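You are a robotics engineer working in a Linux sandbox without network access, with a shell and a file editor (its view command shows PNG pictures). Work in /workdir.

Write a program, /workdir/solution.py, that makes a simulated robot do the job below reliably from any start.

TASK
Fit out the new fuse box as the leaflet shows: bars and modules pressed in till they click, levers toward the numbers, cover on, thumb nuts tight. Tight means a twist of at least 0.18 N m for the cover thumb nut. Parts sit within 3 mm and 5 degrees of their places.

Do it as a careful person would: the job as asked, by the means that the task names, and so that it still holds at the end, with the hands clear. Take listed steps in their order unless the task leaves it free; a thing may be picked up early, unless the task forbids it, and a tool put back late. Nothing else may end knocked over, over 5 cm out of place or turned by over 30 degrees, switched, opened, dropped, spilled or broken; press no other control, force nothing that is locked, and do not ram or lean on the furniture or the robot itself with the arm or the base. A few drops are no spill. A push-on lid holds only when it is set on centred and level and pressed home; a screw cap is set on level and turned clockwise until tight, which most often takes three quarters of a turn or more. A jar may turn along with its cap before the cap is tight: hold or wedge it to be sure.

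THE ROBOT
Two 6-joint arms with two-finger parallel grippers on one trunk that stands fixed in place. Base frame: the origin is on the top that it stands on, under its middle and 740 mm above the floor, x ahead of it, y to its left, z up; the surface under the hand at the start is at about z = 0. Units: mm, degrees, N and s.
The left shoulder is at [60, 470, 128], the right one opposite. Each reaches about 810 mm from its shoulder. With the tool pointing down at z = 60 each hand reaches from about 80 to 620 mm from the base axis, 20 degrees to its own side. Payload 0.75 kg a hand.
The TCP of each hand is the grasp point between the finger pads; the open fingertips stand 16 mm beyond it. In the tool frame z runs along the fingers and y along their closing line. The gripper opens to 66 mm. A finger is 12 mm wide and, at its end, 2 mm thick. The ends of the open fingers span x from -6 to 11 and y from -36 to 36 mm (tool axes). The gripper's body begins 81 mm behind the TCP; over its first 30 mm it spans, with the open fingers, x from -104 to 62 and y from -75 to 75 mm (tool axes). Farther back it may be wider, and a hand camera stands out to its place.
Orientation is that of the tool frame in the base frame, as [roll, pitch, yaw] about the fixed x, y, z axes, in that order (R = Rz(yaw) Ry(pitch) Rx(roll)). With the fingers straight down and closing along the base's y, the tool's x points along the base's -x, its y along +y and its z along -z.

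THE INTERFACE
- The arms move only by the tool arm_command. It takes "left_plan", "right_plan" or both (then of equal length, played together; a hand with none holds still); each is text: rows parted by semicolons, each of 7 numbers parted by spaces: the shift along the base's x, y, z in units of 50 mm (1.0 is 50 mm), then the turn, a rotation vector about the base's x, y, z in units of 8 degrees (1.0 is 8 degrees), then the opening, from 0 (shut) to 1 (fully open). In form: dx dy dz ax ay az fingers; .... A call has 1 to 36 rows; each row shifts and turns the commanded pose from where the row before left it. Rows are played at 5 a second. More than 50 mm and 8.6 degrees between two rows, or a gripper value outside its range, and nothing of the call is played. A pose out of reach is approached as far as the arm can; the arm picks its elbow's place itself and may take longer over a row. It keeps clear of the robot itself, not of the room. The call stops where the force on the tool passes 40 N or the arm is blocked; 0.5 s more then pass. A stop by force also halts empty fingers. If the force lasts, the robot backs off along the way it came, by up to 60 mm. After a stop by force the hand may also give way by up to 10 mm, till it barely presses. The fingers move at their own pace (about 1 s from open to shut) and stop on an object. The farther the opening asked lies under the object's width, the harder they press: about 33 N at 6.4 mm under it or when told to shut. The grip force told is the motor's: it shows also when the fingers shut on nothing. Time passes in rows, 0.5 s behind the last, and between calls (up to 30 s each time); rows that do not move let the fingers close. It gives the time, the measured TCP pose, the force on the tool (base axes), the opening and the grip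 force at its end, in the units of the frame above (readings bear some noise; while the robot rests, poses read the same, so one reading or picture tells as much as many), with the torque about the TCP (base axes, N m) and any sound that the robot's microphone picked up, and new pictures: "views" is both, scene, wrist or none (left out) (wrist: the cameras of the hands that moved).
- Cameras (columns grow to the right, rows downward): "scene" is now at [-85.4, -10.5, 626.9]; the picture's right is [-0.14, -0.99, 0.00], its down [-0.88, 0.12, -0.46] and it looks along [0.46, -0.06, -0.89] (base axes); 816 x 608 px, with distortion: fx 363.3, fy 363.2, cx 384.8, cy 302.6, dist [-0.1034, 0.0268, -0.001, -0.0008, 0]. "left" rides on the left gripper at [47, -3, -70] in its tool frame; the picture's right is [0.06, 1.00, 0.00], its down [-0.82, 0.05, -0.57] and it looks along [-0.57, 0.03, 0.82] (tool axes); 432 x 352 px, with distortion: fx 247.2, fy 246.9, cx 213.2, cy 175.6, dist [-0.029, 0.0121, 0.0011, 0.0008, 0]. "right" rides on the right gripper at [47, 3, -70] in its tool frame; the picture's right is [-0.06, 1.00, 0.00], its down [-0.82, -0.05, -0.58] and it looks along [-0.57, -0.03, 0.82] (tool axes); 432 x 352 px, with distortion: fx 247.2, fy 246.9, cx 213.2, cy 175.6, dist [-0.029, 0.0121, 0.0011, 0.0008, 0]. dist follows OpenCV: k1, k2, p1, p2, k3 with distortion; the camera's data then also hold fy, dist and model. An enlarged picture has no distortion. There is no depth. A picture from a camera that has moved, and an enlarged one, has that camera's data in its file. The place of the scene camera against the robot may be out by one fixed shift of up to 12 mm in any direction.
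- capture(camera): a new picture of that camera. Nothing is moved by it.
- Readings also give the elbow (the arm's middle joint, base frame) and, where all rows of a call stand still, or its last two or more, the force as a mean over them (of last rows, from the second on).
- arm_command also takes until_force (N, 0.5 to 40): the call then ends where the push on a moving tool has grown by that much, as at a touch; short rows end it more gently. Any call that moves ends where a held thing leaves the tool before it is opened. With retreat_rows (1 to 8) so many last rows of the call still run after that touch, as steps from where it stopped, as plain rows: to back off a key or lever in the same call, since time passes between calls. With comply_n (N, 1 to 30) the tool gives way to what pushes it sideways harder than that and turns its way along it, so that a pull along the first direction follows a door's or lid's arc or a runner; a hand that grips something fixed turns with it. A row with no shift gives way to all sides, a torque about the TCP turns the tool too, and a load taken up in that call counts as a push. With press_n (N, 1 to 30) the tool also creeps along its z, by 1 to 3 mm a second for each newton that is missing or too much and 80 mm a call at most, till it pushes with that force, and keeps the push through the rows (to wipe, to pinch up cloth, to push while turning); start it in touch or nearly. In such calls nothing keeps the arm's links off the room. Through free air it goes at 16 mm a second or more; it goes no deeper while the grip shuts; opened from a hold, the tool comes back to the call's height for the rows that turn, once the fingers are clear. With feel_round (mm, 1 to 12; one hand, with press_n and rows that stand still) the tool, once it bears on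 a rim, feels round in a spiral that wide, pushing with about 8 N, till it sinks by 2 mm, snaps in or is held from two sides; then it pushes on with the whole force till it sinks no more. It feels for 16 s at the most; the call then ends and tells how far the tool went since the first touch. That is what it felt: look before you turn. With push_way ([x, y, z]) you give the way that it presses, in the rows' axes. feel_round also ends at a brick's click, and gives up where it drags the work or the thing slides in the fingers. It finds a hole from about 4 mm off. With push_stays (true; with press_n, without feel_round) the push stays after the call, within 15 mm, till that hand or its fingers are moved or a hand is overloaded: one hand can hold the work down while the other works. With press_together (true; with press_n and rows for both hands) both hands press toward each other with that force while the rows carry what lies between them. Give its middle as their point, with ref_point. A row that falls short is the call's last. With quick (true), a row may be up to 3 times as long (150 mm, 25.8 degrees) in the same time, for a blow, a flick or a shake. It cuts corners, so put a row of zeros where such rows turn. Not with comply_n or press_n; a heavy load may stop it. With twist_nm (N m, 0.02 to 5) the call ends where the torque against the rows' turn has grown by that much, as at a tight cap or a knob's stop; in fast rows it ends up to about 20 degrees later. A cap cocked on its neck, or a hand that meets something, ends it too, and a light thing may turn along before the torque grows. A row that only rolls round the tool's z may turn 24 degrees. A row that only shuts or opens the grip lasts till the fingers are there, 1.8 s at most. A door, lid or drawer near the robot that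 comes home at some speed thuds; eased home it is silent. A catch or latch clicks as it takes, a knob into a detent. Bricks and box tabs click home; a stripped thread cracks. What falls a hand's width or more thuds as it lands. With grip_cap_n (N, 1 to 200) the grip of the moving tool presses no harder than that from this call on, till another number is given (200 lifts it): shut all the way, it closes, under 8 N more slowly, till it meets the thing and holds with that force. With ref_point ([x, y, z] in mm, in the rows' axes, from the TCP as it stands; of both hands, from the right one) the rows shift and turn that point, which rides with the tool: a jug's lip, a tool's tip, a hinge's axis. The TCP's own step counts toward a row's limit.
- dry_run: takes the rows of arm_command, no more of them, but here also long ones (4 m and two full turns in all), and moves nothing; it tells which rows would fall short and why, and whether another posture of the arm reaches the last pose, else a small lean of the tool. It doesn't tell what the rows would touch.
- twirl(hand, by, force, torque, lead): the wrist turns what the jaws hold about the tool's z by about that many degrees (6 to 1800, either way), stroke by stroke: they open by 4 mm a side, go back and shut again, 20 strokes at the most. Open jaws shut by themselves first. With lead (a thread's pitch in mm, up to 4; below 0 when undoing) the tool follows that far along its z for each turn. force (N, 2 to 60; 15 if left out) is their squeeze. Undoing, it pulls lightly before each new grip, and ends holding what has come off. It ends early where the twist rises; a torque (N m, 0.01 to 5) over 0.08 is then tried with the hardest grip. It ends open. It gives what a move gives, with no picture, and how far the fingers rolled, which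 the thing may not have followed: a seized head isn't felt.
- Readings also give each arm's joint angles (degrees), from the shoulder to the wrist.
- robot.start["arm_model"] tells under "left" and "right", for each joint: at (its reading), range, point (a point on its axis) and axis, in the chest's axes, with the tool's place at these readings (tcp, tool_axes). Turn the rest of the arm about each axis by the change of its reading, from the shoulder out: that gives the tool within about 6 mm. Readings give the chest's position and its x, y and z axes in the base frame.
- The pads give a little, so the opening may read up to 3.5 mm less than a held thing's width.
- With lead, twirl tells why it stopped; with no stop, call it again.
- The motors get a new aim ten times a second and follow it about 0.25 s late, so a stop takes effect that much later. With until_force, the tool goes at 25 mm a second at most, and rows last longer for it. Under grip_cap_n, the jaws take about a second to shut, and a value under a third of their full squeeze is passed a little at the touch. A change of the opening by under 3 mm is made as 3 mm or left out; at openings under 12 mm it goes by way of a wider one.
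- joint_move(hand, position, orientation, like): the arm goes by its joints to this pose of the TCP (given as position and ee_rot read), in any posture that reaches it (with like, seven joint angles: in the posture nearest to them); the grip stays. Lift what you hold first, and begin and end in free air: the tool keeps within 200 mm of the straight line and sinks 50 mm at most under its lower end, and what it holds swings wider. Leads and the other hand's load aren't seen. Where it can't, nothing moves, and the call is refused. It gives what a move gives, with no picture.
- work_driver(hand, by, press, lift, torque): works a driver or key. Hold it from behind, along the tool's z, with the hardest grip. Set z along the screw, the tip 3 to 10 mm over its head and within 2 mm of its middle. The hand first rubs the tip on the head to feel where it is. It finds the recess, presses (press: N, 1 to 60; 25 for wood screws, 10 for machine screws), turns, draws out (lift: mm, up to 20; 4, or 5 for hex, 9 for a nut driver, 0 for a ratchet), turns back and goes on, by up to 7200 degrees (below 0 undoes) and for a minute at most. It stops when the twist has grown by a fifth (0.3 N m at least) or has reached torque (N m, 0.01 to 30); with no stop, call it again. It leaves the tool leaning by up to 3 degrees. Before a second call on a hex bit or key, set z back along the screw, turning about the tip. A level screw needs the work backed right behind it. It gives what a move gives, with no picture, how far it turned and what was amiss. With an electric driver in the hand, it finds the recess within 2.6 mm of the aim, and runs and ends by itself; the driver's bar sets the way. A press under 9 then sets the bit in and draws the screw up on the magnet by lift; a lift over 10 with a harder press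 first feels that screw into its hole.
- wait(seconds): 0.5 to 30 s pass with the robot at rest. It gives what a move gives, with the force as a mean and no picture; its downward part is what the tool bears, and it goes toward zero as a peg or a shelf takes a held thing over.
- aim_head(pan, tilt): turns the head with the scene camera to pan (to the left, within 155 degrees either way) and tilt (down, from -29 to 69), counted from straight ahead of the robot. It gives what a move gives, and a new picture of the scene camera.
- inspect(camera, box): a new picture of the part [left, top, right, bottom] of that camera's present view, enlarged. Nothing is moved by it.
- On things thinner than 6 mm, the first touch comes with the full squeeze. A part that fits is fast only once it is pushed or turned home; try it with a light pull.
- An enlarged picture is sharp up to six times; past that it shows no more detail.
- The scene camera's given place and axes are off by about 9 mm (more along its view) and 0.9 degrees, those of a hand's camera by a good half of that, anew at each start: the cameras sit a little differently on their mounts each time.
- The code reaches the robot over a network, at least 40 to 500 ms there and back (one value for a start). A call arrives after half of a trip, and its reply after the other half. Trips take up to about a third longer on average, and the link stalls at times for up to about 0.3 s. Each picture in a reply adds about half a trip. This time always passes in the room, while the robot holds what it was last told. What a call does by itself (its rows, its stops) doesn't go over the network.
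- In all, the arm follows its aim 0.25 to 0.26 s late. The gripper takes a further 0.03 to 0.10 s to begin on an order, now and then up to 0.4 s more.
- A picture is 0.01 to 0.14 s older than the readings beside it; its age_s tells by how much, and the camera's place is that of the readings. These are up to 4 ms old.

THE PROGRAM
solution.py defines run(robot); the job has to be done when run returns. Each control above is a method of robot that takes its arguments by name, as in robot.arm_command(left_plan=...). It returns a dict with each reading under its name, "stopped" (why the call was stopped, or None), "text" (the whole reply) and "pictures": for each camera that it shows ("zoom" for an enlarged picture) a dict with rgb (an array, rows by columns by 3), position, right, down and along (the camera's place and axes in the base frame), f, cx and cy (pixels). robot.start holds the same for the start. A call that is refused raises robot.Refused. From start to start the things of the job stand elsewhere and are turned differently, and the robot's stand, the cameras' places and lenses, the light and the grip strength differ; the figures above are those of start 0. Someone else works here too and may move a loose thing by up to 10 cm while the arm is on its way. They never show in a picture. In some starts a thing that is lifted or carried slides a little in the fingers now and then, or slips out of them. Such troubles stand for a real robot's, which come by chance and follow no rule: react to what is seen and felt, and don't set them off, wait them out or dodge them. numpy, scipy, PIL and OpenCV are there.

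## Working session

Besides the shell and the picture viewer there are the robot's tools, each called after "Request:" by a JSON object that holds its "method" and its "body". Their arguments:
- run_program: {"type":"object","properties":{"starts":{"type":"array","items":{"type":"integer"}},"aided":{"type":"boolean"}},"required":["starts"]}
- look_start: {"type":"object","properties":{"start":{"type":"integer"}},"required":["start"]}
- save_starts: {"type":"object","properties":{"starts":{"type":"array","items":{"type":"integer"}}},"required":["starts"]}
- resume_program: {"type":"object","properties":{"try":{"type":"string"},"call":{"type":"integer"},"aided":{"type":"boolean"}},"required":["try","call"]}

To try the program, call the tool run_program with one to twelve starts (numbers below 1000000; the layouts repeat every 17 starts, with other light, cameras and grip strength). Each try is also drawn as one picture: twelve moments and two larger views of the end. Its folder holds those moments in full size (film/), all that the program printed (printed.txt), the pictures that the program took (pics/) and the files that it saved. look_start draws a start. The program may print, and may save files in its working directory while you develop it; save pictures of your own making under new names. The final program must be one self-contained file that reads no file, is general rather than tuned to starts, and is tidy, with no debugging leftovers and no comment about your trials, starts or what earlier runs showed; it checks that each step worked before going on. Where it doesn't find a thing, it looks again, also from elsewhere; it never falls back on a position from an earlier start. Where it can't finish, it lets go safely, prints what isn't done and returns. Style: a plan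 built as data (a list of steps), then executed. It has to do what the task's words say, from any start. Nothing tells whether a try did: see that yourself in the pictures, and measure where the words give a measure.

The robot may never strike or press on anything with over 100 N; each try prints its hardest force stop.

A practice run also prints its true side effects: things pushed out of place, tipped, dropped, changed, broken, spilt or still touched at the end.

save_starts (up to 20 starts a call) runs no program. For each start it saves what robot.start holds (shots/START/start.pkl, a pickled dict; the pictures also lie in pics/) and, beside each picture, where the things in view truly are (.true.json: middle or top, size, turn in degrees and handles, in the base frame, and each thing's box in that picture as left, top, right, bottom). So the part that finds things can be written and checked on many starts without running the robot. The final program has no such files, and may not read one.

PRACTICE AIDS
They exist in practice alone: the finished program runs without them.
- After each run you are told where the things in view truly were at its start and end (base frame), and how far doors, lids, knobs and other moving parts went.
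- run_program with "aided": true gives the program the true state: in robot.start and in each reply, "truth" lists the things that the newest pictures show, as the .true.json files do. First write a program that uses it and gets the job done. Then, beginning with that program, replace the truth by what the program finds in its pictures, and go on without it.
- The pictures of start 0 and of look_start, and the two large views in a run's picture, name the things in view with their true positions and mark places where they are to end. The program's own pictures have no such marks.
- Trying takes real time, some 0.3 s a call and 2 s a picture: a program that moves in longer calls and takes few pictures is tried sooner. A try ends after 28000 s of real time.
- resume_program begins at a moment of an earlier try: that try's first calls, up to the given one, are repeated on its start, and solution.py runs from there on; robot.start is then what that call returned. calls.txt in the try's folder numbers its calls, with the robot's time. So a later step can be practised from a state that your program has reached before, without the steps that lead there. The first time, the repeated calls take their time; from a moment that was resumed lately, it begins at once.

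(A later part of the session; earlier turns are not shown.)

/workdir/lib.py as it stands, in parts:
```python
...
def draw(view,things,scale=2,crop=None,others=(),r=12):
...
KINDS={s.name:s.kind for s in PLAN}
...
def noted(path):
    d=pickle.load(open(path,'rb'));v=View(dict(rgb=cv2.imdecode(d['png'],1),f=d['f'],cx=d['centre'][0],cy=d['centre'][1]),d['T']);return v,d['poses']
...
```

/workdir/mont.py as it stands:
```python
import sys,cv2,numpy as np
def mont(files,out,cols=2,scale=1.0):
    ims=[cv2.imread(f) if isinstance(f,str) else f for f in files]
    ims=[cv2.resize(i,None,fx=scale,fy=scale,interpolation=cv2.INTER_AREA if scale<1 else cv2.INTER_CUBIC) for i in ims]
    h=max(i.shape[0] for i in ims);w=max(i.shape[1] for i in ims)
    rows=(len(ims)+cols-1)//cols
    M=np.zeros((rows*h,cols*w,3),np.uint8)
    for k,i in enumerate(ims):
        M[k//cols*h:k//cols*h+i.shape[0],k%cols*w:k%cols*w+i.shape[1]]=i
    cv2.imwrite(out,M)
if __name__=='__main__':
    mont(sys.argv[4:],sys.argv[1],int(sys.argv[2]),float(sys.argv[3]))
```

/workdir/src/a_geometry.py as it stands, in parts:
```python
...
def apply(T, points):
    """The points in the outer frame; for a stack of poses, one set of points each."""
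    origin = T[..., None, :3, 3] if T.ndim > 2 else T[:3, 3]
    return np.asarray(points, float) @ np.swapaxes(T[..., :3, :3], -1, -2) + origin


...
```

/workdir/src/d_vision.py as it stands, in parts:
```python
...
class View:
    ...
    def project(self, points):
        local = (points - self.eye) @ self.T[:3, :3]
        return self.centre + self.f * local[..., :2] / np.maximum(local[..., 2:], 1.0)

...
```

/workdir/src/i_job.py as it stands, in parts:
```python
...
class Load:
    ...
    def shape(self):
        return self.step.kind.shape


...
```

Request:
{"method": "run_program", "body": {"starts": [17,19,22,48], "aided": true}}

```text
start 17: the program crashed; ended at 349 s after 358 calls; force stops 0; side effects: none; picture: runs/025_start17/film.png
truly, at the start (base frame, mm): fuse box base middle [234.0, -80.0, 42.0], turned -91.0 degrees; fuse box cover middle [150.0, 215.0, 31.0], turned -86.0 degrees; neutral terminal bar middle [395.0, -48.0, 7.0], turned 124.0 degrees; earth terminal bar middle [473.0, 334.0, 7.0], turned 86.0 degrees; main switch middle [304.0, -294.0, 18.0], turned 148.0 degrees; earth leakage switch middle [391.0, -489.0, 18.0], turned 101.0 degrees; circuit breaker middle [97.0, -312.0, 37.0], turned -114.0 degrees; circuit breaker middle [200.0, -252.0, 37.0], turned -87.0 degrees; circuit breaker middle [236.0, -506.0, 37.0], turned -88.0 degrees; circuit breaker middle [197.0, -334.0, 37.0], turned -69.0 degrees; circuit breaker middle [297.0, -389.0, 37.0], turned -91.0 degrees; blank module middle [450.0, -374.0, 9.0], turned 148.0 degrees; cover thumb nut middle [350.0, 102.0, 9.0], turned 132.0 degrees; cover thumb nut middle [393.0, -138.0, 9.0], turned 147.0 degrees; fuse box leaflet middle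 [539.0, -55.0, 133.0], turned -90.0 degrees; line cleat middle [320.0, 375.0, 13.0], turned -84.0 degrees
truly, at the end (base frame, mm): fuse box base middle [247.0, -75.0, 42.0], turned -91.0 degrees; fuse box cover middle [150.0, 215.0, 31.0], turned -86.0 degrees; neutral terminal bar middle [309.0, -30.0, 48.0], turned 89.0 degrees; earth terminal bar middle [473.0, 334.0, 7.0], turned 86.0 degrees; main switch middle [304.0, -294.0, 18.0], turned 148.0 degrees; earth leakage switch middle [391.0, -489.0, 18.0], turned 101.0 degrees; circuit breaker middle [97.0, -312.0, 37.0], turned -114.0 degrees; circuit breaker middle [200.0, -252.0, 37.0], turned -87.0 degrees; circuit breaker middle [236.0, -506.0, 37.0], turned -88.0 degrees; circuit breaker middle [197.0, -334.0, 37.0], turned -69.0 degrees; circuit breaker middle [297.0, -389.0, 37.0], turned -91.0 degrees; blank module middle [450.0, -374.0, 9.0], turned 148.0 degrees; cover thumb nut middle [350.0, 102.0, 9.0], turned 132.0 degrees; cover thumb nut middle [393.0, -138.0, 9.0], turned 147.0 degrees; wing nut middle [330.0, 475.0, 11.0], turned -98.0 degrees; wing nut middle [390.0, 445.0, 11.0], turned -86.0 degrees
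Traceback (most recent call last):
  File "solution.py", line 6, in run
    job.carry_out(st);save(job,str(k))
    ~~~~~~~~~~~~~^^^^
  File "/workdir/src/i_job.py", line 308, in carry_out
    raise reason
  File "/workdir/src/i_job.py", line 304, in carry_out
    return self.install(step)
           ~~~~~~~~~~~~^^^^^^
  File "/workdir/src/i_job.py", line 277, in install
    arm, seat = self.fetch(step)
                ~~~~~~~~~~^^^^^^
  File "/workdir/src/i_job.py", line 171, in fetch
    raise Trouble("it is not found")
lib.Trouble: it is not found

start 19: the program crashed; ended at 521 s after 376 calls; force stops 0; side effects: none; picture: runs/025_start19/film.png
truly, at the start (base frame, mm): fuse box base middle [246.0, -49.0, 42.0], turned -83.0 degrees; fuse box cover middle [236.0, 257.0, 31.0], turned 37.0 degrees; neutral terminal bar middle [472.0, 241.0, 7.0], turned -132.0 degrees; earth terminal bar middle [496.0, 314.0, 7.0], turned -5.0 degrees; main switch middle [455.0, -331.0, 18.0], turned -174.0 degrees; earth leakage switch middle [167.0, -260.0, 18.0], turned -3.0 degrees; circuit breaker middle [318.0, -323.0, 37.0], turned -113.0 degrees; circuit breaker middle [305.0, -234.0, 37.0], turned -96.0 degrees; circuit breaker middle [261.0, -467.0, 37.0], turned -75.0 degrees; circuit breaker middle [265.0, -275.0, 37.0], turned -90.0 degrees; circuit breaker middle [222.0, -405.0, 37.0], turned -79.0 degrees; blank module middle [380.0, -451.0, 9.0], turned 31.0 degrees; cover thumb nut middle [431.0, 91.0, 9.0], turned -120.0 degrees; cover thumb nut middle [395.0, 13.0, 9.0], turned 178.0 degrees; fuse box leaflet middle [578.0, -19.0, 133.0], turned -90.0 degrees; line cleat middle [370.0, 425.0, 13.0], turned -84.0 degrees
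truly, at the end (base frame, mm): fuse box base middle [256.0, -43.0, 42.0], turned -84.0 degrees; fuse box cover middle [236.0, 257.0, 31.0], turned 37.0 degrees; neutral terminal bar middle [312.0, 9.0, 48.0], turned 96.0 degrees; earth terminal bar middle [496.0, 314.0, 7.0], turned -5.0 degrees; main switch middle [455.0, -331.0, 18.0], turned -174.0 degrees; earth leakage switch middle [167.0, -260.0, 18.0], turned -3.0 degrees; circuit breaker middle [318.0, -323.0, 37.0], turned -113.0 degrees; circuit breaker middle [305.0, -234.0, 37.0], turned -96.0 degrees; circuit breaker middle [261.0, -467.0, 37.0], turned -75.0 degrees; circuit breaker middle [265.0, -275.0, 37.0], turned -90.0 degrees; circuit breaker middle [222.0, -405.0, 37.0], turned -79.0 degrees; blank module middle [380.0, -451.0, 9.0], turned 31.0 degrees; cover thumb nut middle [431.0, 91.0, 9.0], turned -120.0 degrees; cover thumb nut middle [395.0, 13.0, 9.0], turned 178.0 degrees; fuse box leaflet middle [578.0, -19.0, 133.0], turned -90.0 degrees; gearbox leaflet middle [509.0, -775.0, 133.0], turned -90.0 degrees
Traceback (most recent call last):
  File "solution.py", line 6, in run
    job.carry_out(st);save(job,str(k))
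    ~~~~~~~~~~~~~^^^^
  File "/workdir/src/i_job.py", line 308, in carry_out
    raise reason
  File "/workdir/src/i_job.py", line 303, in carry_out
    self.recover()
    ~~~~~~~~~~~~^^
  File "/workdir/src/i_job.py", line 296, in recover
    self.rise(arm, 180 - arm.tool[2, 3])
    ~~~~~~~~~^^^^^^^^^^^^^^^^^^^^^^^^^^^
  File "/workdir/src/i_job.py", line 93, in rise
    arm.glide(raised(tool, heights[0]), rest=0)
    ~~~~~~~~~^^^^^^^^^^^^^^^^^^^^^^^^^^^^^^^^^^
  File "/workdir/src/e_arm.py", line 116, in glide
    return self.follow(joints_for(self.shoulder, line), **options)
           ~~~~~~~~~~~^^^^^^^^^^^^^^^^^^^^^^^^^^^^^^^^^^^^^^^^^^^^
  File "/workdir/src/e_arm.py", line 109, in follow
    raise Trouble(f"the {self.hand} arm was stopped ({self.reply['stopped']})")
lib.Trouble: the left arm was stopped (stopped in row 6 (left hand): the held thing left the tool; the commanded pose is now the measured one)

start 22: the program crashed; ended at 384 s after 317 calls; force stops 1, the hardest at 41 N; side effects: none; picture: runs/025_start22/film.png
truly, at the start (base frame, mm): fuse box base middle [204.0, 68.0, 42.0], turned -174.0 degrees; fuse box cover middle [330.0, 384.0, 31.0], turned -172.0 degrees; neutral terminal bar middle [419.0, 49.0, 7.0], turned 162.0 degrees; earth terminal bar middle [543.0, 399.0, 7.0], turned -128.0 degrees; main switch middle [416.0, -50.0, 37.0], turned -103.0 degrees; earth leakage switch middle [314.0, -401.0, 18.0], turned -19.0 degrees; circuit breaker middle [151.0, -123.0, 37.0], turned -84.0 degrees; circuit breaker middle [284.0, -82.0, 37.0], turned -113.0 degrees; circuit breaker middle [187.0, -225.0, 37.0], turned -95.0 degrees; circuit breaker middle [298.0, -165.0, 37.0], turned -53.0 degrees;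 circuit breaker middle [177.0, -300.0, 37.0], turned -60.0 degrees; blank module middle [436.0, -286.0, 9.0], turned -143.0 degrees; cover thumb nut middle [337.0, -238.0, 9.0], turned 15.0 degrees; cover thumb nut middle [389.0, 239.0, 9.0], turned 123.0 degrees; fuse box leaflet middle [594.0, 100.0, 133.0], turned -89.0 degrees; line cleat middle [370.0, 525.0, 13.0], turned -84.0 degrees
truly, at the end (base frame, mm): fuse box base middle [235.0, 48.0, 42.0], turned -167.0 degrees; fuse box cover middle [330.0, 384.0, 31.0], turned -172.0 degrees; neutral terminal bar middle [293.0, -2.0, 48.0], turned -167.0 degrees; earth terminal bar middle [543.0, 399.0, 7.0], turned -128.0 degrees; main switch middle [416.0, -50.0, 37.0], turned -103.0 degrees; earth leakage switch middle [314.0, -401.0, 18.0], turned -19.0 degrees; circuit breaker middle [151.0, -123.0, 37.0], turned -84.0 degrees; circuit breaker middle [284.0, -82.0, 37.0], turned -113.0 degrees; circuit breaker middle [187.0, -225.0, 37.0], turned -95.0 degrees; circuit breaker middle [298.0, -165.0, 37.0], turned -53.0 degrees; circuit breaker middle [177.0, -300.0, 37.0], turned -60.0 degrees; blank module middle [436.0, -286.0, 9.0], turned -143.0 degrees; cover thumb nut middle [337.0, -238.0, 9.0], turned 15.0 degrees; cover thumb nut middle [389.0, 239.0, 9.0], turned 123.0 degrees; gearbox leaflet middle [509.0, -675.0, 133.0], turned -90.0 degrees; gearbox thumb nut middle [270.0, -652.0, 53.0], turned -90.0 degrees
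Traceback (most recent call last):
  File "solution.py", line 6, in run
    job.carry_out(st);save(job,str(k))
    ~~~~~~~~~~~~~^^^^
  File "/workdir/src/i_job.py", line 308, in carry_out
    raise reason
  File "/workdir/src/i_job.py", line 304, in carry_out
    return self.install(step)
           ~~~~~~~~~~~~^^^^^^
  File "/workdir/src/i_job.py", line 277, in install
    arm, seat = self.fetch(step)
                ~~~~~~~~~~^^^^^^
  File "/workdir/src/i_job.py", line 171, in fetch
    raise Trouble("it is not found")
lib.Trouble: it is not found

start 48: the program crashed; ended at 476 s after 465 calls; force stops 0; side effects: none; picture: runs/025_start48/film.png
truly, at the start (base frame, mm): fuse box base middle [263.0, -30.0, 42.0], turned -88.0 degrees; fuse box cover middle [225.0, 258.0, 31.0], turned -84.0 degrees; neutral terminal bar middle [399.0, 320.0, 7.0], turned 138.0 degrees; earth terminal bar middle [405.0, 167.0, 7.0], turned 98.0 degrees; main switch middle [515.0, -284.0, 18.0], turned 0.0 degrees; earth leakage switch middle [399.0, -468.0, 18.0], turned 1.0 degrees; circuit breaker middle [164.0, -336.0, 37.0], turned -74.0 degrees; circuit breaker middle [214.0, -209.0, 37.0], turned -69.0 degrees; circuit breaker middle [244.0, -435.0, 37.0], turned -68.0 degrees; circuit breaker middle [289.0, -325.0, 37.0], turned -108.0 degrees; circuit breaker middle [266.0, -375.0, 37.0], turned -90.0 degrees; blank module middle [422.0, -308.0, 9.0], turned -175.0 degrees; cover thumb nut middle [439.0, 4.0, 9.0], turned 30.0 degrees; cover thumb nut middle [365.0, 246.0, 9.0], turned 90.0 degrees; fuse box leaflet middle [589.0, -5.0, 133.0], turned -90.0 degrees; stripped gear middle [220.0, -560.0, 10.0], turned -90.0 degrees
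truly, at the end (base frame, mm): fuse box base middle [287.0, -6.0, 42.0], turned -92.0 degrees; fuse box cover middle [225.0, 258.0, 31.0], turned -84.0 degrees; neutral terminal bar middle [350.0, 37.0, 48.0], turned -92.0 degrees; earth terminal bar middle [405.0, 167.0, 7.0], turned 98.0 degrees; main switch middle [515.0, -284.0, 18.0], turned 0.0 degrees; earth leakage switch middle [399.0, -468.0, 18.0], turned 1.0 degrees; circuit breaker middle [164.0, -336.0, 37.0], turned -74.0 degrees; circuit breaker middle [214.0, -209.0, 37.0], turned -69.0 degrees; circuit breaker middle [244.0, -435.0, 37.0], turned -68.0 degrees; circuit breaker middle [289.0, -325.0, 37.0], turned -108.0 degrees; circuit breaker middle [266.0, -375.0, 37.0], turned -90.0 degrees; blank module middle [422.0, -308.0, 9.0], turned -175.0 degrees; cover thumb nut middle [439.0, 4.0, 9.0], turned 30.0 degrees; cover thumb nut middle [365.0, 246.0, 9.0], turned 90.0 degrees; gearbox leaflet middle [509.0, -775.0, 133.0], turned -90.0 degrees; line cleat middle [370.0, 425.0, 13.0], turned -84.0 degrees
Traceback (most recent call last):
  File "solution.py", line 6, in run
    job.carry_out(st);save(job,str(k))
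    ~~~~~~~~~~~~~^^^^
  File "/workdir/src/i_job.py", line 308, in carry_out
    raise reason
  File "/workdir/src/i_job.py", line 304, in carry_out
    return self.install(step)
           ~~~~~~~~~~~~^^^^^^
  File "/workdir/src/i_job.py", line 277, in install
    arm, seat = self.fetch(step)
                ~~~~~~~~~~^^^^^^
  File "/workdir/src/i_job.py", line 171, in fetch
    raise Trouble("it is not found")
lib.Trouble: it is not found
```

```bash
cd /workdir/runs; grep -vE ' (load|base|calibration|find|survey) ' 025_start17/log.txt | head -70; cat 025_start19/log.txt | grep -vE ' (load|base|calibration|find|survey|at|loose) ' | head -40
```

```text
34 c86 t128 calibrated [  1.4  -3.5  -1.4  -1.2   4.9 -14.2   0.7   0.    1.4  -0.   -0.2  -0.   -1.5   0.2  -0.6   1.2   5.3   2.   -0.1  -0.   -0.5  -0.5   1.9   0.2  -1.5  -0.   -0.4   2.8   3.3  -1.2   1.4  -2.2   1.6
   0.6  -0.9  -0.2   0.7  -2.   -0.9] [228.9 -80.4   0. ]
51 c115 t148 STATE prep call 115
52 c115 t148 leg neutral bar left 9 30.62 False [360.7 206.8   7. ] [0. 1. 0.]
53 c117 t154 loose neutral bar 0.63 0.63 0.86 [ 2.5 -0.   1.1  0.3  0.5 -0.2]
54 c118 t156 at 28 [ 0.5 -0.8  1.  -0.2 -0.1  0.3] [0.3, -1.8, 2.1]
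55 c119 t156 loose neutral bar 0.60 0.60 0.87 [-0.  -0.1 -0.8 -0.4 -0.4 -0. ]
56 c121 t159 at 10 [-0.5  0.1 -0.6 -0.1  0.2 -0.2] [-2.9, 3.0, -0.5]
57 c122 t159 loose neutral bar 0.63 0.63 0.89 [ 0.   0.  -0.   0.1 -0.1 -0.1]
58 c123 t160 at 0 [ 0.9  0.4  0.7 -0.2 -0.2 -0.1] [0.4, -0.4, 1.7]
59 c124 t160 loose neutral bar 0.61 0.61 0.87 [ 0.2  0.1  0.2  0.1 -0.2  0. ]
60 c124 t160 grip [-0.2  0.5  0.7  0.1 -0.1 -0.3]
63 c131 t170 down [ 0.8 -1.   0.6 -0.3 -0.2  0.1] [-1.7, 1.5, 11.2]
64 c135 t174 loose neutral bar 0.63 0.64 0.86 [ 1.  -1.1  0.8 -0.1  0.3  0.2]
65 c136 t175 leg neutral bar left 37 15.69 False [358.6 210.6   0. ] [0. 0. 1.]
66 c138 t180 loose neutral bar 0.58 0.58 0.78 [-0.3 -0.6 -0.9 -0.6  0.8 -0.2]
67 c139 t182 at 28 [-0.1 -0.8  0.8  0.2 -0.4 -0. ] [1.1, -1.1, 1.8]
68 c140 t182 loose neutral bar 0.50 0.50 0.88 [ 0.5  0.4  1.9  0.2 -0.1 -0.1]
69 c141 t184 at 10 [-0.7 -0.7 -0.2  0.  -0.3 -0. ] [-0.5, -1.0, -0.1]
70 c142 t184 loose neutral bar 0.47 0.46 0.88 [0.1 0.1 0.  0.  0.2 0.1]
71 c143 t185 at 0 [ 0.7  0.6  0.3 -0.1  0.3  0. ] [-2.9, 1.1, 1.8]
72 c144 t185 loose neutral bar 0.45 0.45 0.89 [-0.1 -0.4 -0.3 -0.1 -0.3  0.1]
73 c144 t185 grip [ 0.3  0.4  1.2  0.4 -0.   0.4]
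76 c151 t198 down [ 1.2 -0.8  0.8 -0.4 -0.3  0.3] [-1.2, 1.9, 8.4]
77 c155 t202 loose neutral bar 0.39 0.39 0.76 [ 1.9  0.9 -0.9 -0.6  0.4 -0.9]
78 c156 t203 leg neutral bar left 1 1.90 True [291.4 -35.7  30. ] [0. 0. 1.]
79 c158 t207 loose neutral bar 0.78 0.78 0.51 [-1.7 -1.4 -2.1 -0.   1.1  0.6]
80 c160 t211 at 28 [ 0.  -1.   0.5 -0.  -0.  -0. ] [0.5, -1.0, 0.9]
81 c161 t211 loose neutral bar 0.66 0.66 0.67 [ 1.5  0.2  2.4  0.3 -1.   0. ]
82 c164 t215 at 10 [ 0.2 -0.9  0.9  0.  -0.2  0.2] [1.7, -2.1, -0.8]
83 c165 t215 loose neutral bar 0.62 0.62 0.73 [ 0.1 -0.1  0.3 -0.1 -0.4 -0. ]
84 c166 t216 at 0 [-0.2  0.2  0.4 -0.1 -0.  -0.3] [1.0, -0.9, 0.6]
85 c167 t216 loose neutral bar 0.63 0.63 0.74 [ 0.1 -0.3 -0.2 -0.1  0.2  0.1]
86 c167 t216 grip [-0.5  0.3  0.6  0.1 -0.2 -0.4]
90 c172 t224 hover [ 1.  -2.2 66.3 -0.3  0.3 -0.1]
93 c174 t226 line 0.00 28 [-0.6  2.6  0.4  0.   0.2  0.2]
96 c176 t227 line 0.00 17 [ 0.4  0.8 -0.1  0.4 -0.1 -0. ]
99 c178 t229 lowered [-1.4  0.6  7.6  0.4  0.5 -0.4] [1.2, 2.1, 13.6] False
102 c181 t232 pressed 12 False [-1.4  0.6  8.   0.5  0.6 -0.4] [3.0, -5.2, 5.1]
105 c184 t235 pressed 18 True [-2.   0.5  7.   0.7  1.6 -0.4] [2.2, -4.5, 5.7]
108 c187 t238 pressed 24 True [-2.   0.5  7.1  0.9  1.9 -0.4] [1.4, -3.6, 6.9]
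111 c190 t241 pressed 30 True [-1.9  0.6  6.9  1.1  1.8 -0.4] [0.8, -2.0, 2.0]
114 c193 t243 pressed 36 True [-1.9  0.7  6.7  1.2  1.4 -0.3] [0.1, -1.5, -0.5]
117 c196 t246 line 0.00 17 [-3.2  0.3 -8.8  0.4  2.  -0.5]
120 c198 t247 line 0.00 17 [-3.3  0.4 -8.6  0.5  2.  -0.5]
123 c200 t249 line 0.00 17 [-2.6  0.3 -8.5  0.3  1.5 -0.6]
126 c202 t250 line 0.00 17 [-3.1  0.4 -8.4  0.2  1.9 -0.6]
129 c204 t252 lowered [-3.2  0.5  8.5  0.6  1.4 -0.5] [-0.4, 2.9, -0.7] False
132 c207 t255 line 0.00 17 [-2.2  1.7 -6.2 -0.2  2.6 -1.2]
135 c209 t256 line 0.00 17 [-0.8  1.3 -9.3  0.9  2.7 -0.8]
138 c211 t258 line 0.00 17 [-1.3  0.5 -9.6  0.5  1.8 -0.4]
139 c212 t260 TROUBLE neutral bar the left arm was stopped (stopped in row 3 (left hand): the arm was blocked; the commanded pose is now the measured one)
140 c213 t262 TROUBLE neutral bar the left arm was stopped (stopped in row 6 (left hand): the held thing left the tool; the commanded pose is now the measured one)
142 c218 t269 follow True [13.3  5.1  0.   0.   0.  -0.3]
158 c239 t269 again -5.90 ['neutral bar']
162 c248 t282 again 42.00 ['neutral bar']
166 c258 t288 again -42.00 ['neutral bar']
167 c258 t288 TROUBLE neutral bar it is not found
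169 c263 t296 follow True [0. 0. 0. 0. 0. 0.]
185 c284 t296 again -5.90 ['neutral bar']
189 c295 t309 again 42.00 ['neutral bar']
193 c307 t316 again -42.00 ['neutral bar']
194 c307 t316 TROUBLE neutral bar it is not found
196 c312 t324 follow True [0. 0. 0. 0. 0. 0.]
212 c333 t324 again -5.90 ['neutral bar']
216 c345 t338 again 42.00 ['neutral bar']
220 c358 t345 again -42.00 ['neutral bar']
221 c358 t345 TROUBLE neutral bar it is not found
35 c87 t169 calibrated [12.2  9.3  0.7  8.9  1.1 -5.9  1.4  0.1 -0.9  0.1 -0.1  0.1  0.9 -0.1  2.6 -0.5  3.5  5.5 -0.5 -0.5 -0.   0.1  0.5 -0.1 -0.5 -0.3 -0.1  3.  -1.4  2.5 -3.4  0.9 -3.9  0.1 -0.3  0.2 -0.  -0.2 -1.6] [250.2 -45.6   0. ]
52 c115 t197 STATE prep call 115
53 c115 t197 leg neutral bar left 38 31.15 False [507.4 409.3   7. ] [0. 1. 0.]
61 c128 t217 grip [-1.6  7.  -2.3 -0.2  0.5  0.5]
62 c131 t221 TROUBLE neutral bar it is not between the fingers
64 c137 t229 follow True [0. 0. 0. 0. 0. 0.]
79 c160 t229 again -3.30 []
80 c160 t229 leg neutral bar left 39 19.23 False [ 53.8 184.    0. ] [0. 0. 1.]
88 c168 t264 grip [-0.3 -0.7  0.4  0.3 -0.2 -0.2]
91 c176 t280 down [-1.1 -1.7 -0.3 -0.1 -0.1 -0.4] [-0.1, 3.6, 9.7]
93 c181 t286 leg neutral bar left 1 1.63 True [305.1   8.2  30. ] [0. 0. 1.]
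101 c189 t298 grip [-0.7  0.9  0.3 -0.1  0.1 -0.1]
105 c194 t307 hover [-4.6  2.8 70.   2.9  3.4 -0.4]
108 c196 t309 line 0.00 55 [ 0.8 -2.3 -0.3  0.3  0.2  0.1]
111 c198 t311 line 0.00 28 [-0.2  0.6 -0.   0.8 -0.9  0.3]
114 c200 t313 line 0.00 17 [-1.3 -0.5  0.2  0.4  0.1  0.3]
117 c202 t316 lowered [-1.3  0.9 11.4 -0.2 -0.3 -0.3] [-2.4, 5.6, 16.5] False
120 c205 t319 line 0.00 17 [ 0.3 -0.5  0.4  0.2 -0.7  0.1]
123 c207 t322 lowered [-1.5  1.   9.7  0.3 -1.1 -0.1] [-1.7, 4.7, 16.6] False
126 c210 t325 line 0.00 17 [-1.3  1.6  0.3 -0.1 -0.5 -0.1]
129 c212 t327 line 0.00 17 [-1.1  0.9 -0.4 -0.2 -0.3 -0.1]
132 c214 t330 lowered [-0.5  0.7 10.6  0.5 -0.8 -0.4] [-1.9, 4.8, 15.7] False
135 c217 t333 line 0.00 17 [-0.8 -1.2  3.   0.2 -0.   0. ]
138 c219 t336 lowered [-0.5  1.1 11.2  0.  -1.4  0. ] [-1.7, 4.0, 16.3] False
141 c222 t339 line 0.00 17 [-1.8 -0.1  1.6  0.2  0.8 -0.5]
144 c224 t341 line 0.00 17 [-0.5 -0.4 -0.2 -0.1  0.5  0.7]
147 c226 t344 lowered [ 0.   0.8 12.4  0.2 -0.8 -0.2] [-0.4, 2.7, 16.9] False
148 c227 t346 TROUBLE neutral bar it does not go home
150 c232 t354 follow True [0. 0. 0. 0. 0. 0.]
164 c257 t354 again -3.30 []
165 c257 t354 leg neutral bar left True 2.49 True [305.1   8.2  30. ] [0. 0. 1.]
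168 c259 t382 hover [ 0.4 -2.2 67.4  0.3 -0.4 -0.3]
171 c261 t384 line 0.00 28 [-1.2  0.7 -1.4  0.5 -0.   0.6]
174 c263 t386 line 0.00 17 [-1.8  0.3  0.2  0.5  0.2 -0.3]
177 c265 t388 line 0.00 17 [-0.8  0.3  0.2  0.4 -0.2 -0.5]
180 c267 t391 lowered [-0.2  1.6 13.1  0.2 -0.5  1. ] [-0.6, 2.8, 16.3] False
183 c270 t394 line 0.00 17 [0.4 0.7 1.3 0.4 0.1 0.1]
186 c272 t397 lowered [-0.6  0.8 12.8 -0.1 -0.9 -0.1] [-1.4, 2.7, 17.2] False
189 c275 t400 line 0.00 17 [-0.7 -0.7  0.8 -0.  -0.4 -0.1]
192 c277 t403 lowered [-1.6  0.8 12.   0.3 -1.1 -0.3] [-1.3, 2.9, 16.0] False
```

```bash
cd /workdir; python3 mont.py view/m.png 3 0.6 runs/025_start17/n0092.jpg runs/025_start17/n0098.jpg runs/025_start17/n0104.jpg runs/025_start19/n0113.jpg runs/025_start19/n0116.jpg runs/025_start19/n0146.jpg; for s in 22 48; do grep -E ' (leg|grip|down|hover|line|lowered|pressed|TROUBLE) ' runs/025_start$s/log.txt | head -32; done; sed -n '/^53 /,/^62 /p' runs/025_start19/log.txt
```

```text
52 c115 t166 leg neutral bar left 39 21.06 False [ 53.3 219.8   0. ] [0. 0. 1.]
60 c127 t184 grip [-0.7  5.8 -0.1  0.2  0.3 -0.3]
63 c133 t196 TROUBLE neutral bar the left arm was stopped (stopped in row 7 (left hand): the force on the tool passed its limit at 41 N (the readings are from after the stop); the commanded pose is now the measured one)
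79 c157 t204 leg neutral bar left True 28.03 False [148.7 273.3   7. ] [0. 1. 0.]
81 c163 t228 down [ 0.5  0.3  0.4 -0.1 -0.2  0.2] [-3.6, 3.2, 18.6]
83 c168 t233 leg neutral bar left 34 14.61 False [138.1 247.5   0. ] [0. 0. 1.]
91 c177 t246 grip [ 0.  -1.1  0.4 -0.2  0.   0.3]
94 c183 t258 TROUBLE neutral bar the left arm was stopped (stopped in row 6 (left hand): the held thing left the tool; the commanded pose is now the measured one)
111 c210 t266 leg neutral bar left 39 22.39 False [113. 226.   0.] [0. 0. 1.]
119 c219 t289 grip [ 1.2  0.5 -0.   0.1 -0.  -0.3]
122 c226 t302 down [-0.5  0.3  0.1 -0.6  0.4 -0.2] [2.2, 5.1, 13.7]
124 c231 t306 leg neutral bar left 0 1.32 True [257.3  10.8  30. ] [0. 0. 1.]
132 c240 t318 grip [-0.  -0.8 -0.8  0.1 -0.   0.4]
136 c245 t325 hover [-0.5 -0.5 67.5 -0.6  0.1  0.3]
139 c247 t326 line 0.00 28 [-1.1  2.5  3.8  0.3  1.1 -0.4]
142 c249 t328 line 0.00 17 [0.  0.5 0.7 0.1 0.1 0.2]
145 c251 t330 lowered [-2.5  0.1  7.9 -0.2  0.6  0.5] [-1.1, 5.0, 12.5] False
148 c254 t332 pressed 12 True [-2.4 -0.3  7.5 -0.4  1.7  0.4] [0.5, -0.7, 0.2]
151 c257 t335 pressed 18 True [-2.3 -0.3  7.4 -0.4  2.   0.5] [0.9, -1.5, -6.3]
154 c260 t338 pressed 24 True [-2.6 -0.3  7.6 -0.3  2.2  0.6] [1.4, -3.8, 1.8]
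157 c263 t341 pressed 30 True [-2.5 -0.4  7.7 -0.4  2.3  0.7] [0.2, -0.4, 2.1]
160 c266 t343 pressed 36 True [-2.8 -0.5  7.9 -0.8  2.3  0.6] [-0.6, 4.4, -0.3]
163 c269 t346 line 0.00 17 [-3.2 -1.4 -6.7 -1.3  1.6  0.4]
166 c271 t347 line 0.00 17 [-3.4 -0.9 -8.3 -1.   1.8  0.4]
169 c273 t349 line 0.00 17 [-3.7 -1.6 -6.8 -0.7  1.2  0.1]
172 c275 t350 line 0.00 17 [-4.7 -2.1 -4.7  0.5  0.8  1. ]
175 c277 t352 lowered [-6.5  0.4 15.1  1.5  1.2  0.1] [2.5, -2.3, -6.7] False
178 c280 t355 line 0.00 17 [-6.3 -1.8  0.9  1.8  1.5 -0.2]
181 c282 t356 TROUBLE neutral bar the base is not where it was seen
182 c285 t361 TROUBLE neutral bar the left arm was stopped (stopped in row 4 (left hand): the held thing left the tool; the commanded pose is now the measured one)
209 c317 t384 TROUBLE neutral bar it is not found
52 c110 t160 leg neutral bar left 3 27.83 False [440.1 327.5   7. ] [0. 1. 0.]
60 c118 t171 grip [ 0.6 -0.   0.9  0.1  0.1 -0.2]
63 c125 t179 down [-0.9 -0.7  1.1 -0.2 -0.   0.1] [-2.5, -0.6, 14.7]
65 c130 t185 leg neutral bar left 37 15.82 False [422.3 329.7   0. ] [0. 0. 1.]
73 c138 t195 grip [-1.5  0.9  0.9 -0.  -0.3  0.4]
76 c145 t207 down [ 1.2 -0.9  2.3  0.4 -0.5 -0.5] [-3.8, 0.0, 13.5]
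78 c150 t212 leg neutral bar left 1 1.81 True [323.8  17.6  30. ] [0. 0. 1.]
86 c158 t223 grip [-0.4 -0.3 -0.2 -0.3 -0.   0.1]
90 c163 t230 hover [-1.  -4.7 68.2  0.6 -0.  -0.4]
93 c165 t232 line 0.00 55 [-0.4  2.   0.9  0.1  0.2  0.2]
96 c167 t233 line 0.00 28 [ 0.9  1.6 -2.4 -0.9 -1.4 -0.3]
99 c169 t235 line 0.00 28 [-1.   0.8 -0.4  0.4  0.   0.2]
102 c171 t236 line 0.00 17 [ 0.6  0.1 -2.   0.4  0.3 -0.1]
105 c173 t239 lowered [ 1.7  1.3 10.1  0.4 -0.6  0.5] [-2.7, 5.1, 15.9] False
108 c176 t241 line 0.00 17 [ 1.9  1.7 -0.5  0.4 -0.5  0. ]
111 c178 t243 line 0.00 17 [-1.3 -1.1 -2.2 -0.5  1.2  0.1]
114 c180 t244 line 0.00 17 [ 0.1  2.1  0.7  0.3 -0.4  0.2]
117 c182 t246 line 0.00 17 [ 0.2  0.5  0.6  0.3 -0.1  0. ]
120 c184 t248 lowered [-0.5  0.6  5.3  0.3  1.   0.5] [-1.8, 3.3, 13.3] False
123 c187 t251 pressed 12 True [-0.5  0.3  4.5  0.9  1.7  0.8] [-0.4, 2.0, 2.1]
126 c190 t254 pressed 18 True [-0.5  0.5  4.5  1.3  1.8  0.9] [-0.5, 0.5, 0.5]
129 c193 t256 pressed 24 True [-0.5  0.7  4.5  1.9  1.9  0.8] [0.7, -0.6, 3.7]
132 c196 t259 pressed 30 True [-0.4  0.9  4.3  2.2  2.1  0.7] [1.1, -1.6, 5.0]
135 c199 t262 pressed 36 True [-0.5  1.   4.4  2.4  2.   0.7] [-0.2, 1.2, 2.2]
138 c202 t265 line 0.00 17 [  0.5  -0.5 -11.3  -0.5  -0.4   0.5]
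141 c204 t266 line 0.00 17 [ 0.5 -1.9 -6.8 -2.2  0.5  0.8]
144 c206 t268 line 0.00 17 [  0.8  -0.2 -11.    0.1  -0.7   0.3]
147 c208 t269 line 0.00 17 [ 1.  -1.4 -6.7 -1.4 -0.4  0.7]
150 c210 t272 lowered [ 1.4  0.3  6.5  1.3 -1.6  0.3] [2.7, -5.3, -9.4] False
153 c213 t275 pressed 12 False [ 0.6  0.4  6.4  1.7 -2.4  0. ] [1.6, -7.8, -11.3]
156 c216 t278 pressed 18 False [ 0.7  0.4  6.4  1.9 -2.7 -0. ] [2.5, -6.1, -11.6]
159 c219 t281 pressed 24 False [ 0.6  0.4  6.3  2.  -2.9 -0.2] [3.4, -7.2, -10.8]
53 c115 t197 leg neutral bar left 38 31.15 False [507.4 409.3   7. ] [0. 1. 0.]
54 c117 t202 loose neutral bar 0.52 0.52 0.84 [ 1.   0.4 -0.6  0.1 -0.   0.1]
55 c118 t205 at 28 [ 1.  -0.2  1.3  0.   0.1  0.2] [1.1, 0.9, 2.4]
56 c119 t205 loose neutral bar 0.60 0.60 0.78 [-0.2 -0.   0.1  0.1  0.2 -0.2]
57 c122 t210 at 10 [ 0.5  0.5 -1.1  0.1  0.1 -0.2] [1.4, 0.0, -2.0]
58 c123 t210 loose neutral bar 0.52 0.52 0.72 [-0.3  0.2  0.3 -0.1 -0.1 -0.3]
59 c127 t217 at 0 [ 3.2 -1.   6.3 -0.9 -0.5  1. ] [-3.4, 2.9, 19.3]
60 c128 t217 loose neutral bar 0.49 0.49 0.76 [ 1.  -0.7 -0.1 -0.7 -1.   0.5]
61 c128 t217 grip [-1.6  7.  -2.3 -0.2  0.5  0.5]
62 c131 t221 TROUBLE neutral bar it is not between the fingers
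```

View /workdir/view/m.png

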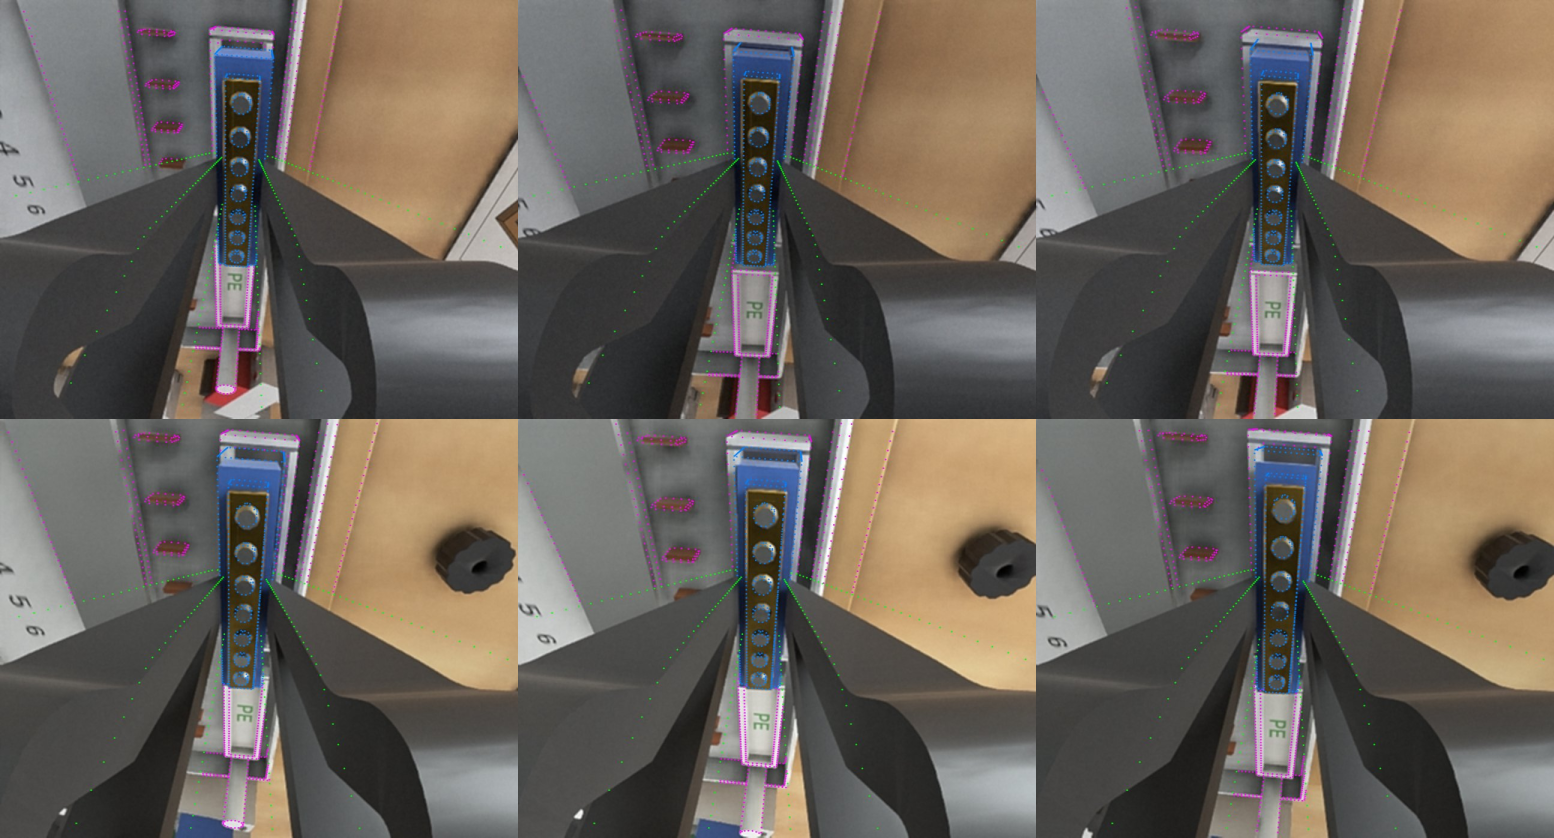

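```bash
cd /workdir; cat > crop.py <<'EOF'
from lib import *
# crop.py out scale cols  file:shape ...   raw and overlay crops round the first drawn thing
def both(path,shape,scale,k=0,margin=14):
    v,P=noted(path);T=P[k]
    a=draw(v,[(shape,T)],scale,crop=margin*scale,r=14);uv=v.project(apply(T,shape.vertices))*scale
    im=cv2.resize(v.rgb[:,:,::-1],None,fx=scale,fy=scale,interpolation=cv2.INTER_CUBIC);lo=np.maximum(uv.min(0)-margin*scale,0).astype(int);hi=(uv.max(0)+margin*scale).astype(int)
    return np.hstack([im[lo[1]:hi[1],lo[0]:hi[0]],a])
def row(ims):
    h=max(i.shape[0] for i in ims);return np.hstack([np.pad(i,((0,h-i.shape[0]),(0,4),(0,0))) for i in ims])
def col(ims):
    w=max(i.shape[1] for i in ims);return np.vstack([np.pad(i,((0,4),(0,w-i.shape[1]),(0,0))) for i in ims])
EOF
python3 - <<'EOF'
from crop import *
sh=KINDS['neutral bar'].shape
cv2.imwrite('view/m.png',row([both(f'runs/025_start{s}/n{n:04d}.pkl',sh,3,margin=8) for s,n in ((17,59),(17,88),(19,103),(19,145))]))
EOF
grep -E '^(10[0-9]|11[0-7]) ' runs/025_start19/log.txt
```

```text
100 c189 t298 loose neutral bar 0.58 0.58 0.57 [-0.1  0.  -0.3  0.   0.2 -0. ]
101 c189 t298 grip [-0.7  0.9  0.3 -0.1  0.1 -0.1]
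102 c192 t302 load 0.52 0.52 12.90 [-0.6  0.2 -0.1 -0.2  0.1  0. ]
103 c194 t307 load 0.44 0.54 12.90 [ 3.6  1.1 -3.6 -2.7  3.2  0.4]
104 c194 t307 base 0.46 [-0.6 -0.1  0.6 -0.1  0.1  0. ]
105 c194 t307 hover [-4.6  2.8 70.   2.9  3.4 -0.4]
106 c196 t309 load 0.48 0.50 12.90 [-0.4  0.   0.4 -0.  -0.2  0.1]
107 c196 t309 base 0.48 [ 0.1 -0.  -0.2 -0.2  0.2 -0.1]
108 c196 t309 line 0.00 55 [ 0.8 -2.3 -0.3  0.3  0.2  0.1]
109 c198 t311 load 0.48 0.48 12.90 [-0.4 -0.1  0.4 -0.2 -0.8 -0.4]
110 c198 t311 base 0.50 [ 0.  -0.2  0.3 -0.   0.2  0. ]
111 c198 t311 line 0.00 28 [-0.2  0.6 -0.   0.8 -0.9  0.3]
112 c200 t313 load 0.51 0.46 12.90 [ 0.2  0.1 -0.2 -0.3  0.2  0. ]
113 c200 t313 base 0.49 [-0.   0.2  0.4  0.1  0.2  0. ]
114 c200 t313 line 0.00 17 [-1.3 -0.5  0.2  0.4  0.1  0.3]
115 c202 t316 load 0.51 0.56 12.90 [ 0.1 -0.2 -0.2  0.3 -0.  -0.2]
116 c202 t316 base 0.48 [-0.3  0.   0.1 -0.1  0.  -0. ]
117 c202 t316 lowered [-1.3  0.9 11.4 -0.2 -0.3 -0.3] [-2.4, 5.6, 16.5] False
```

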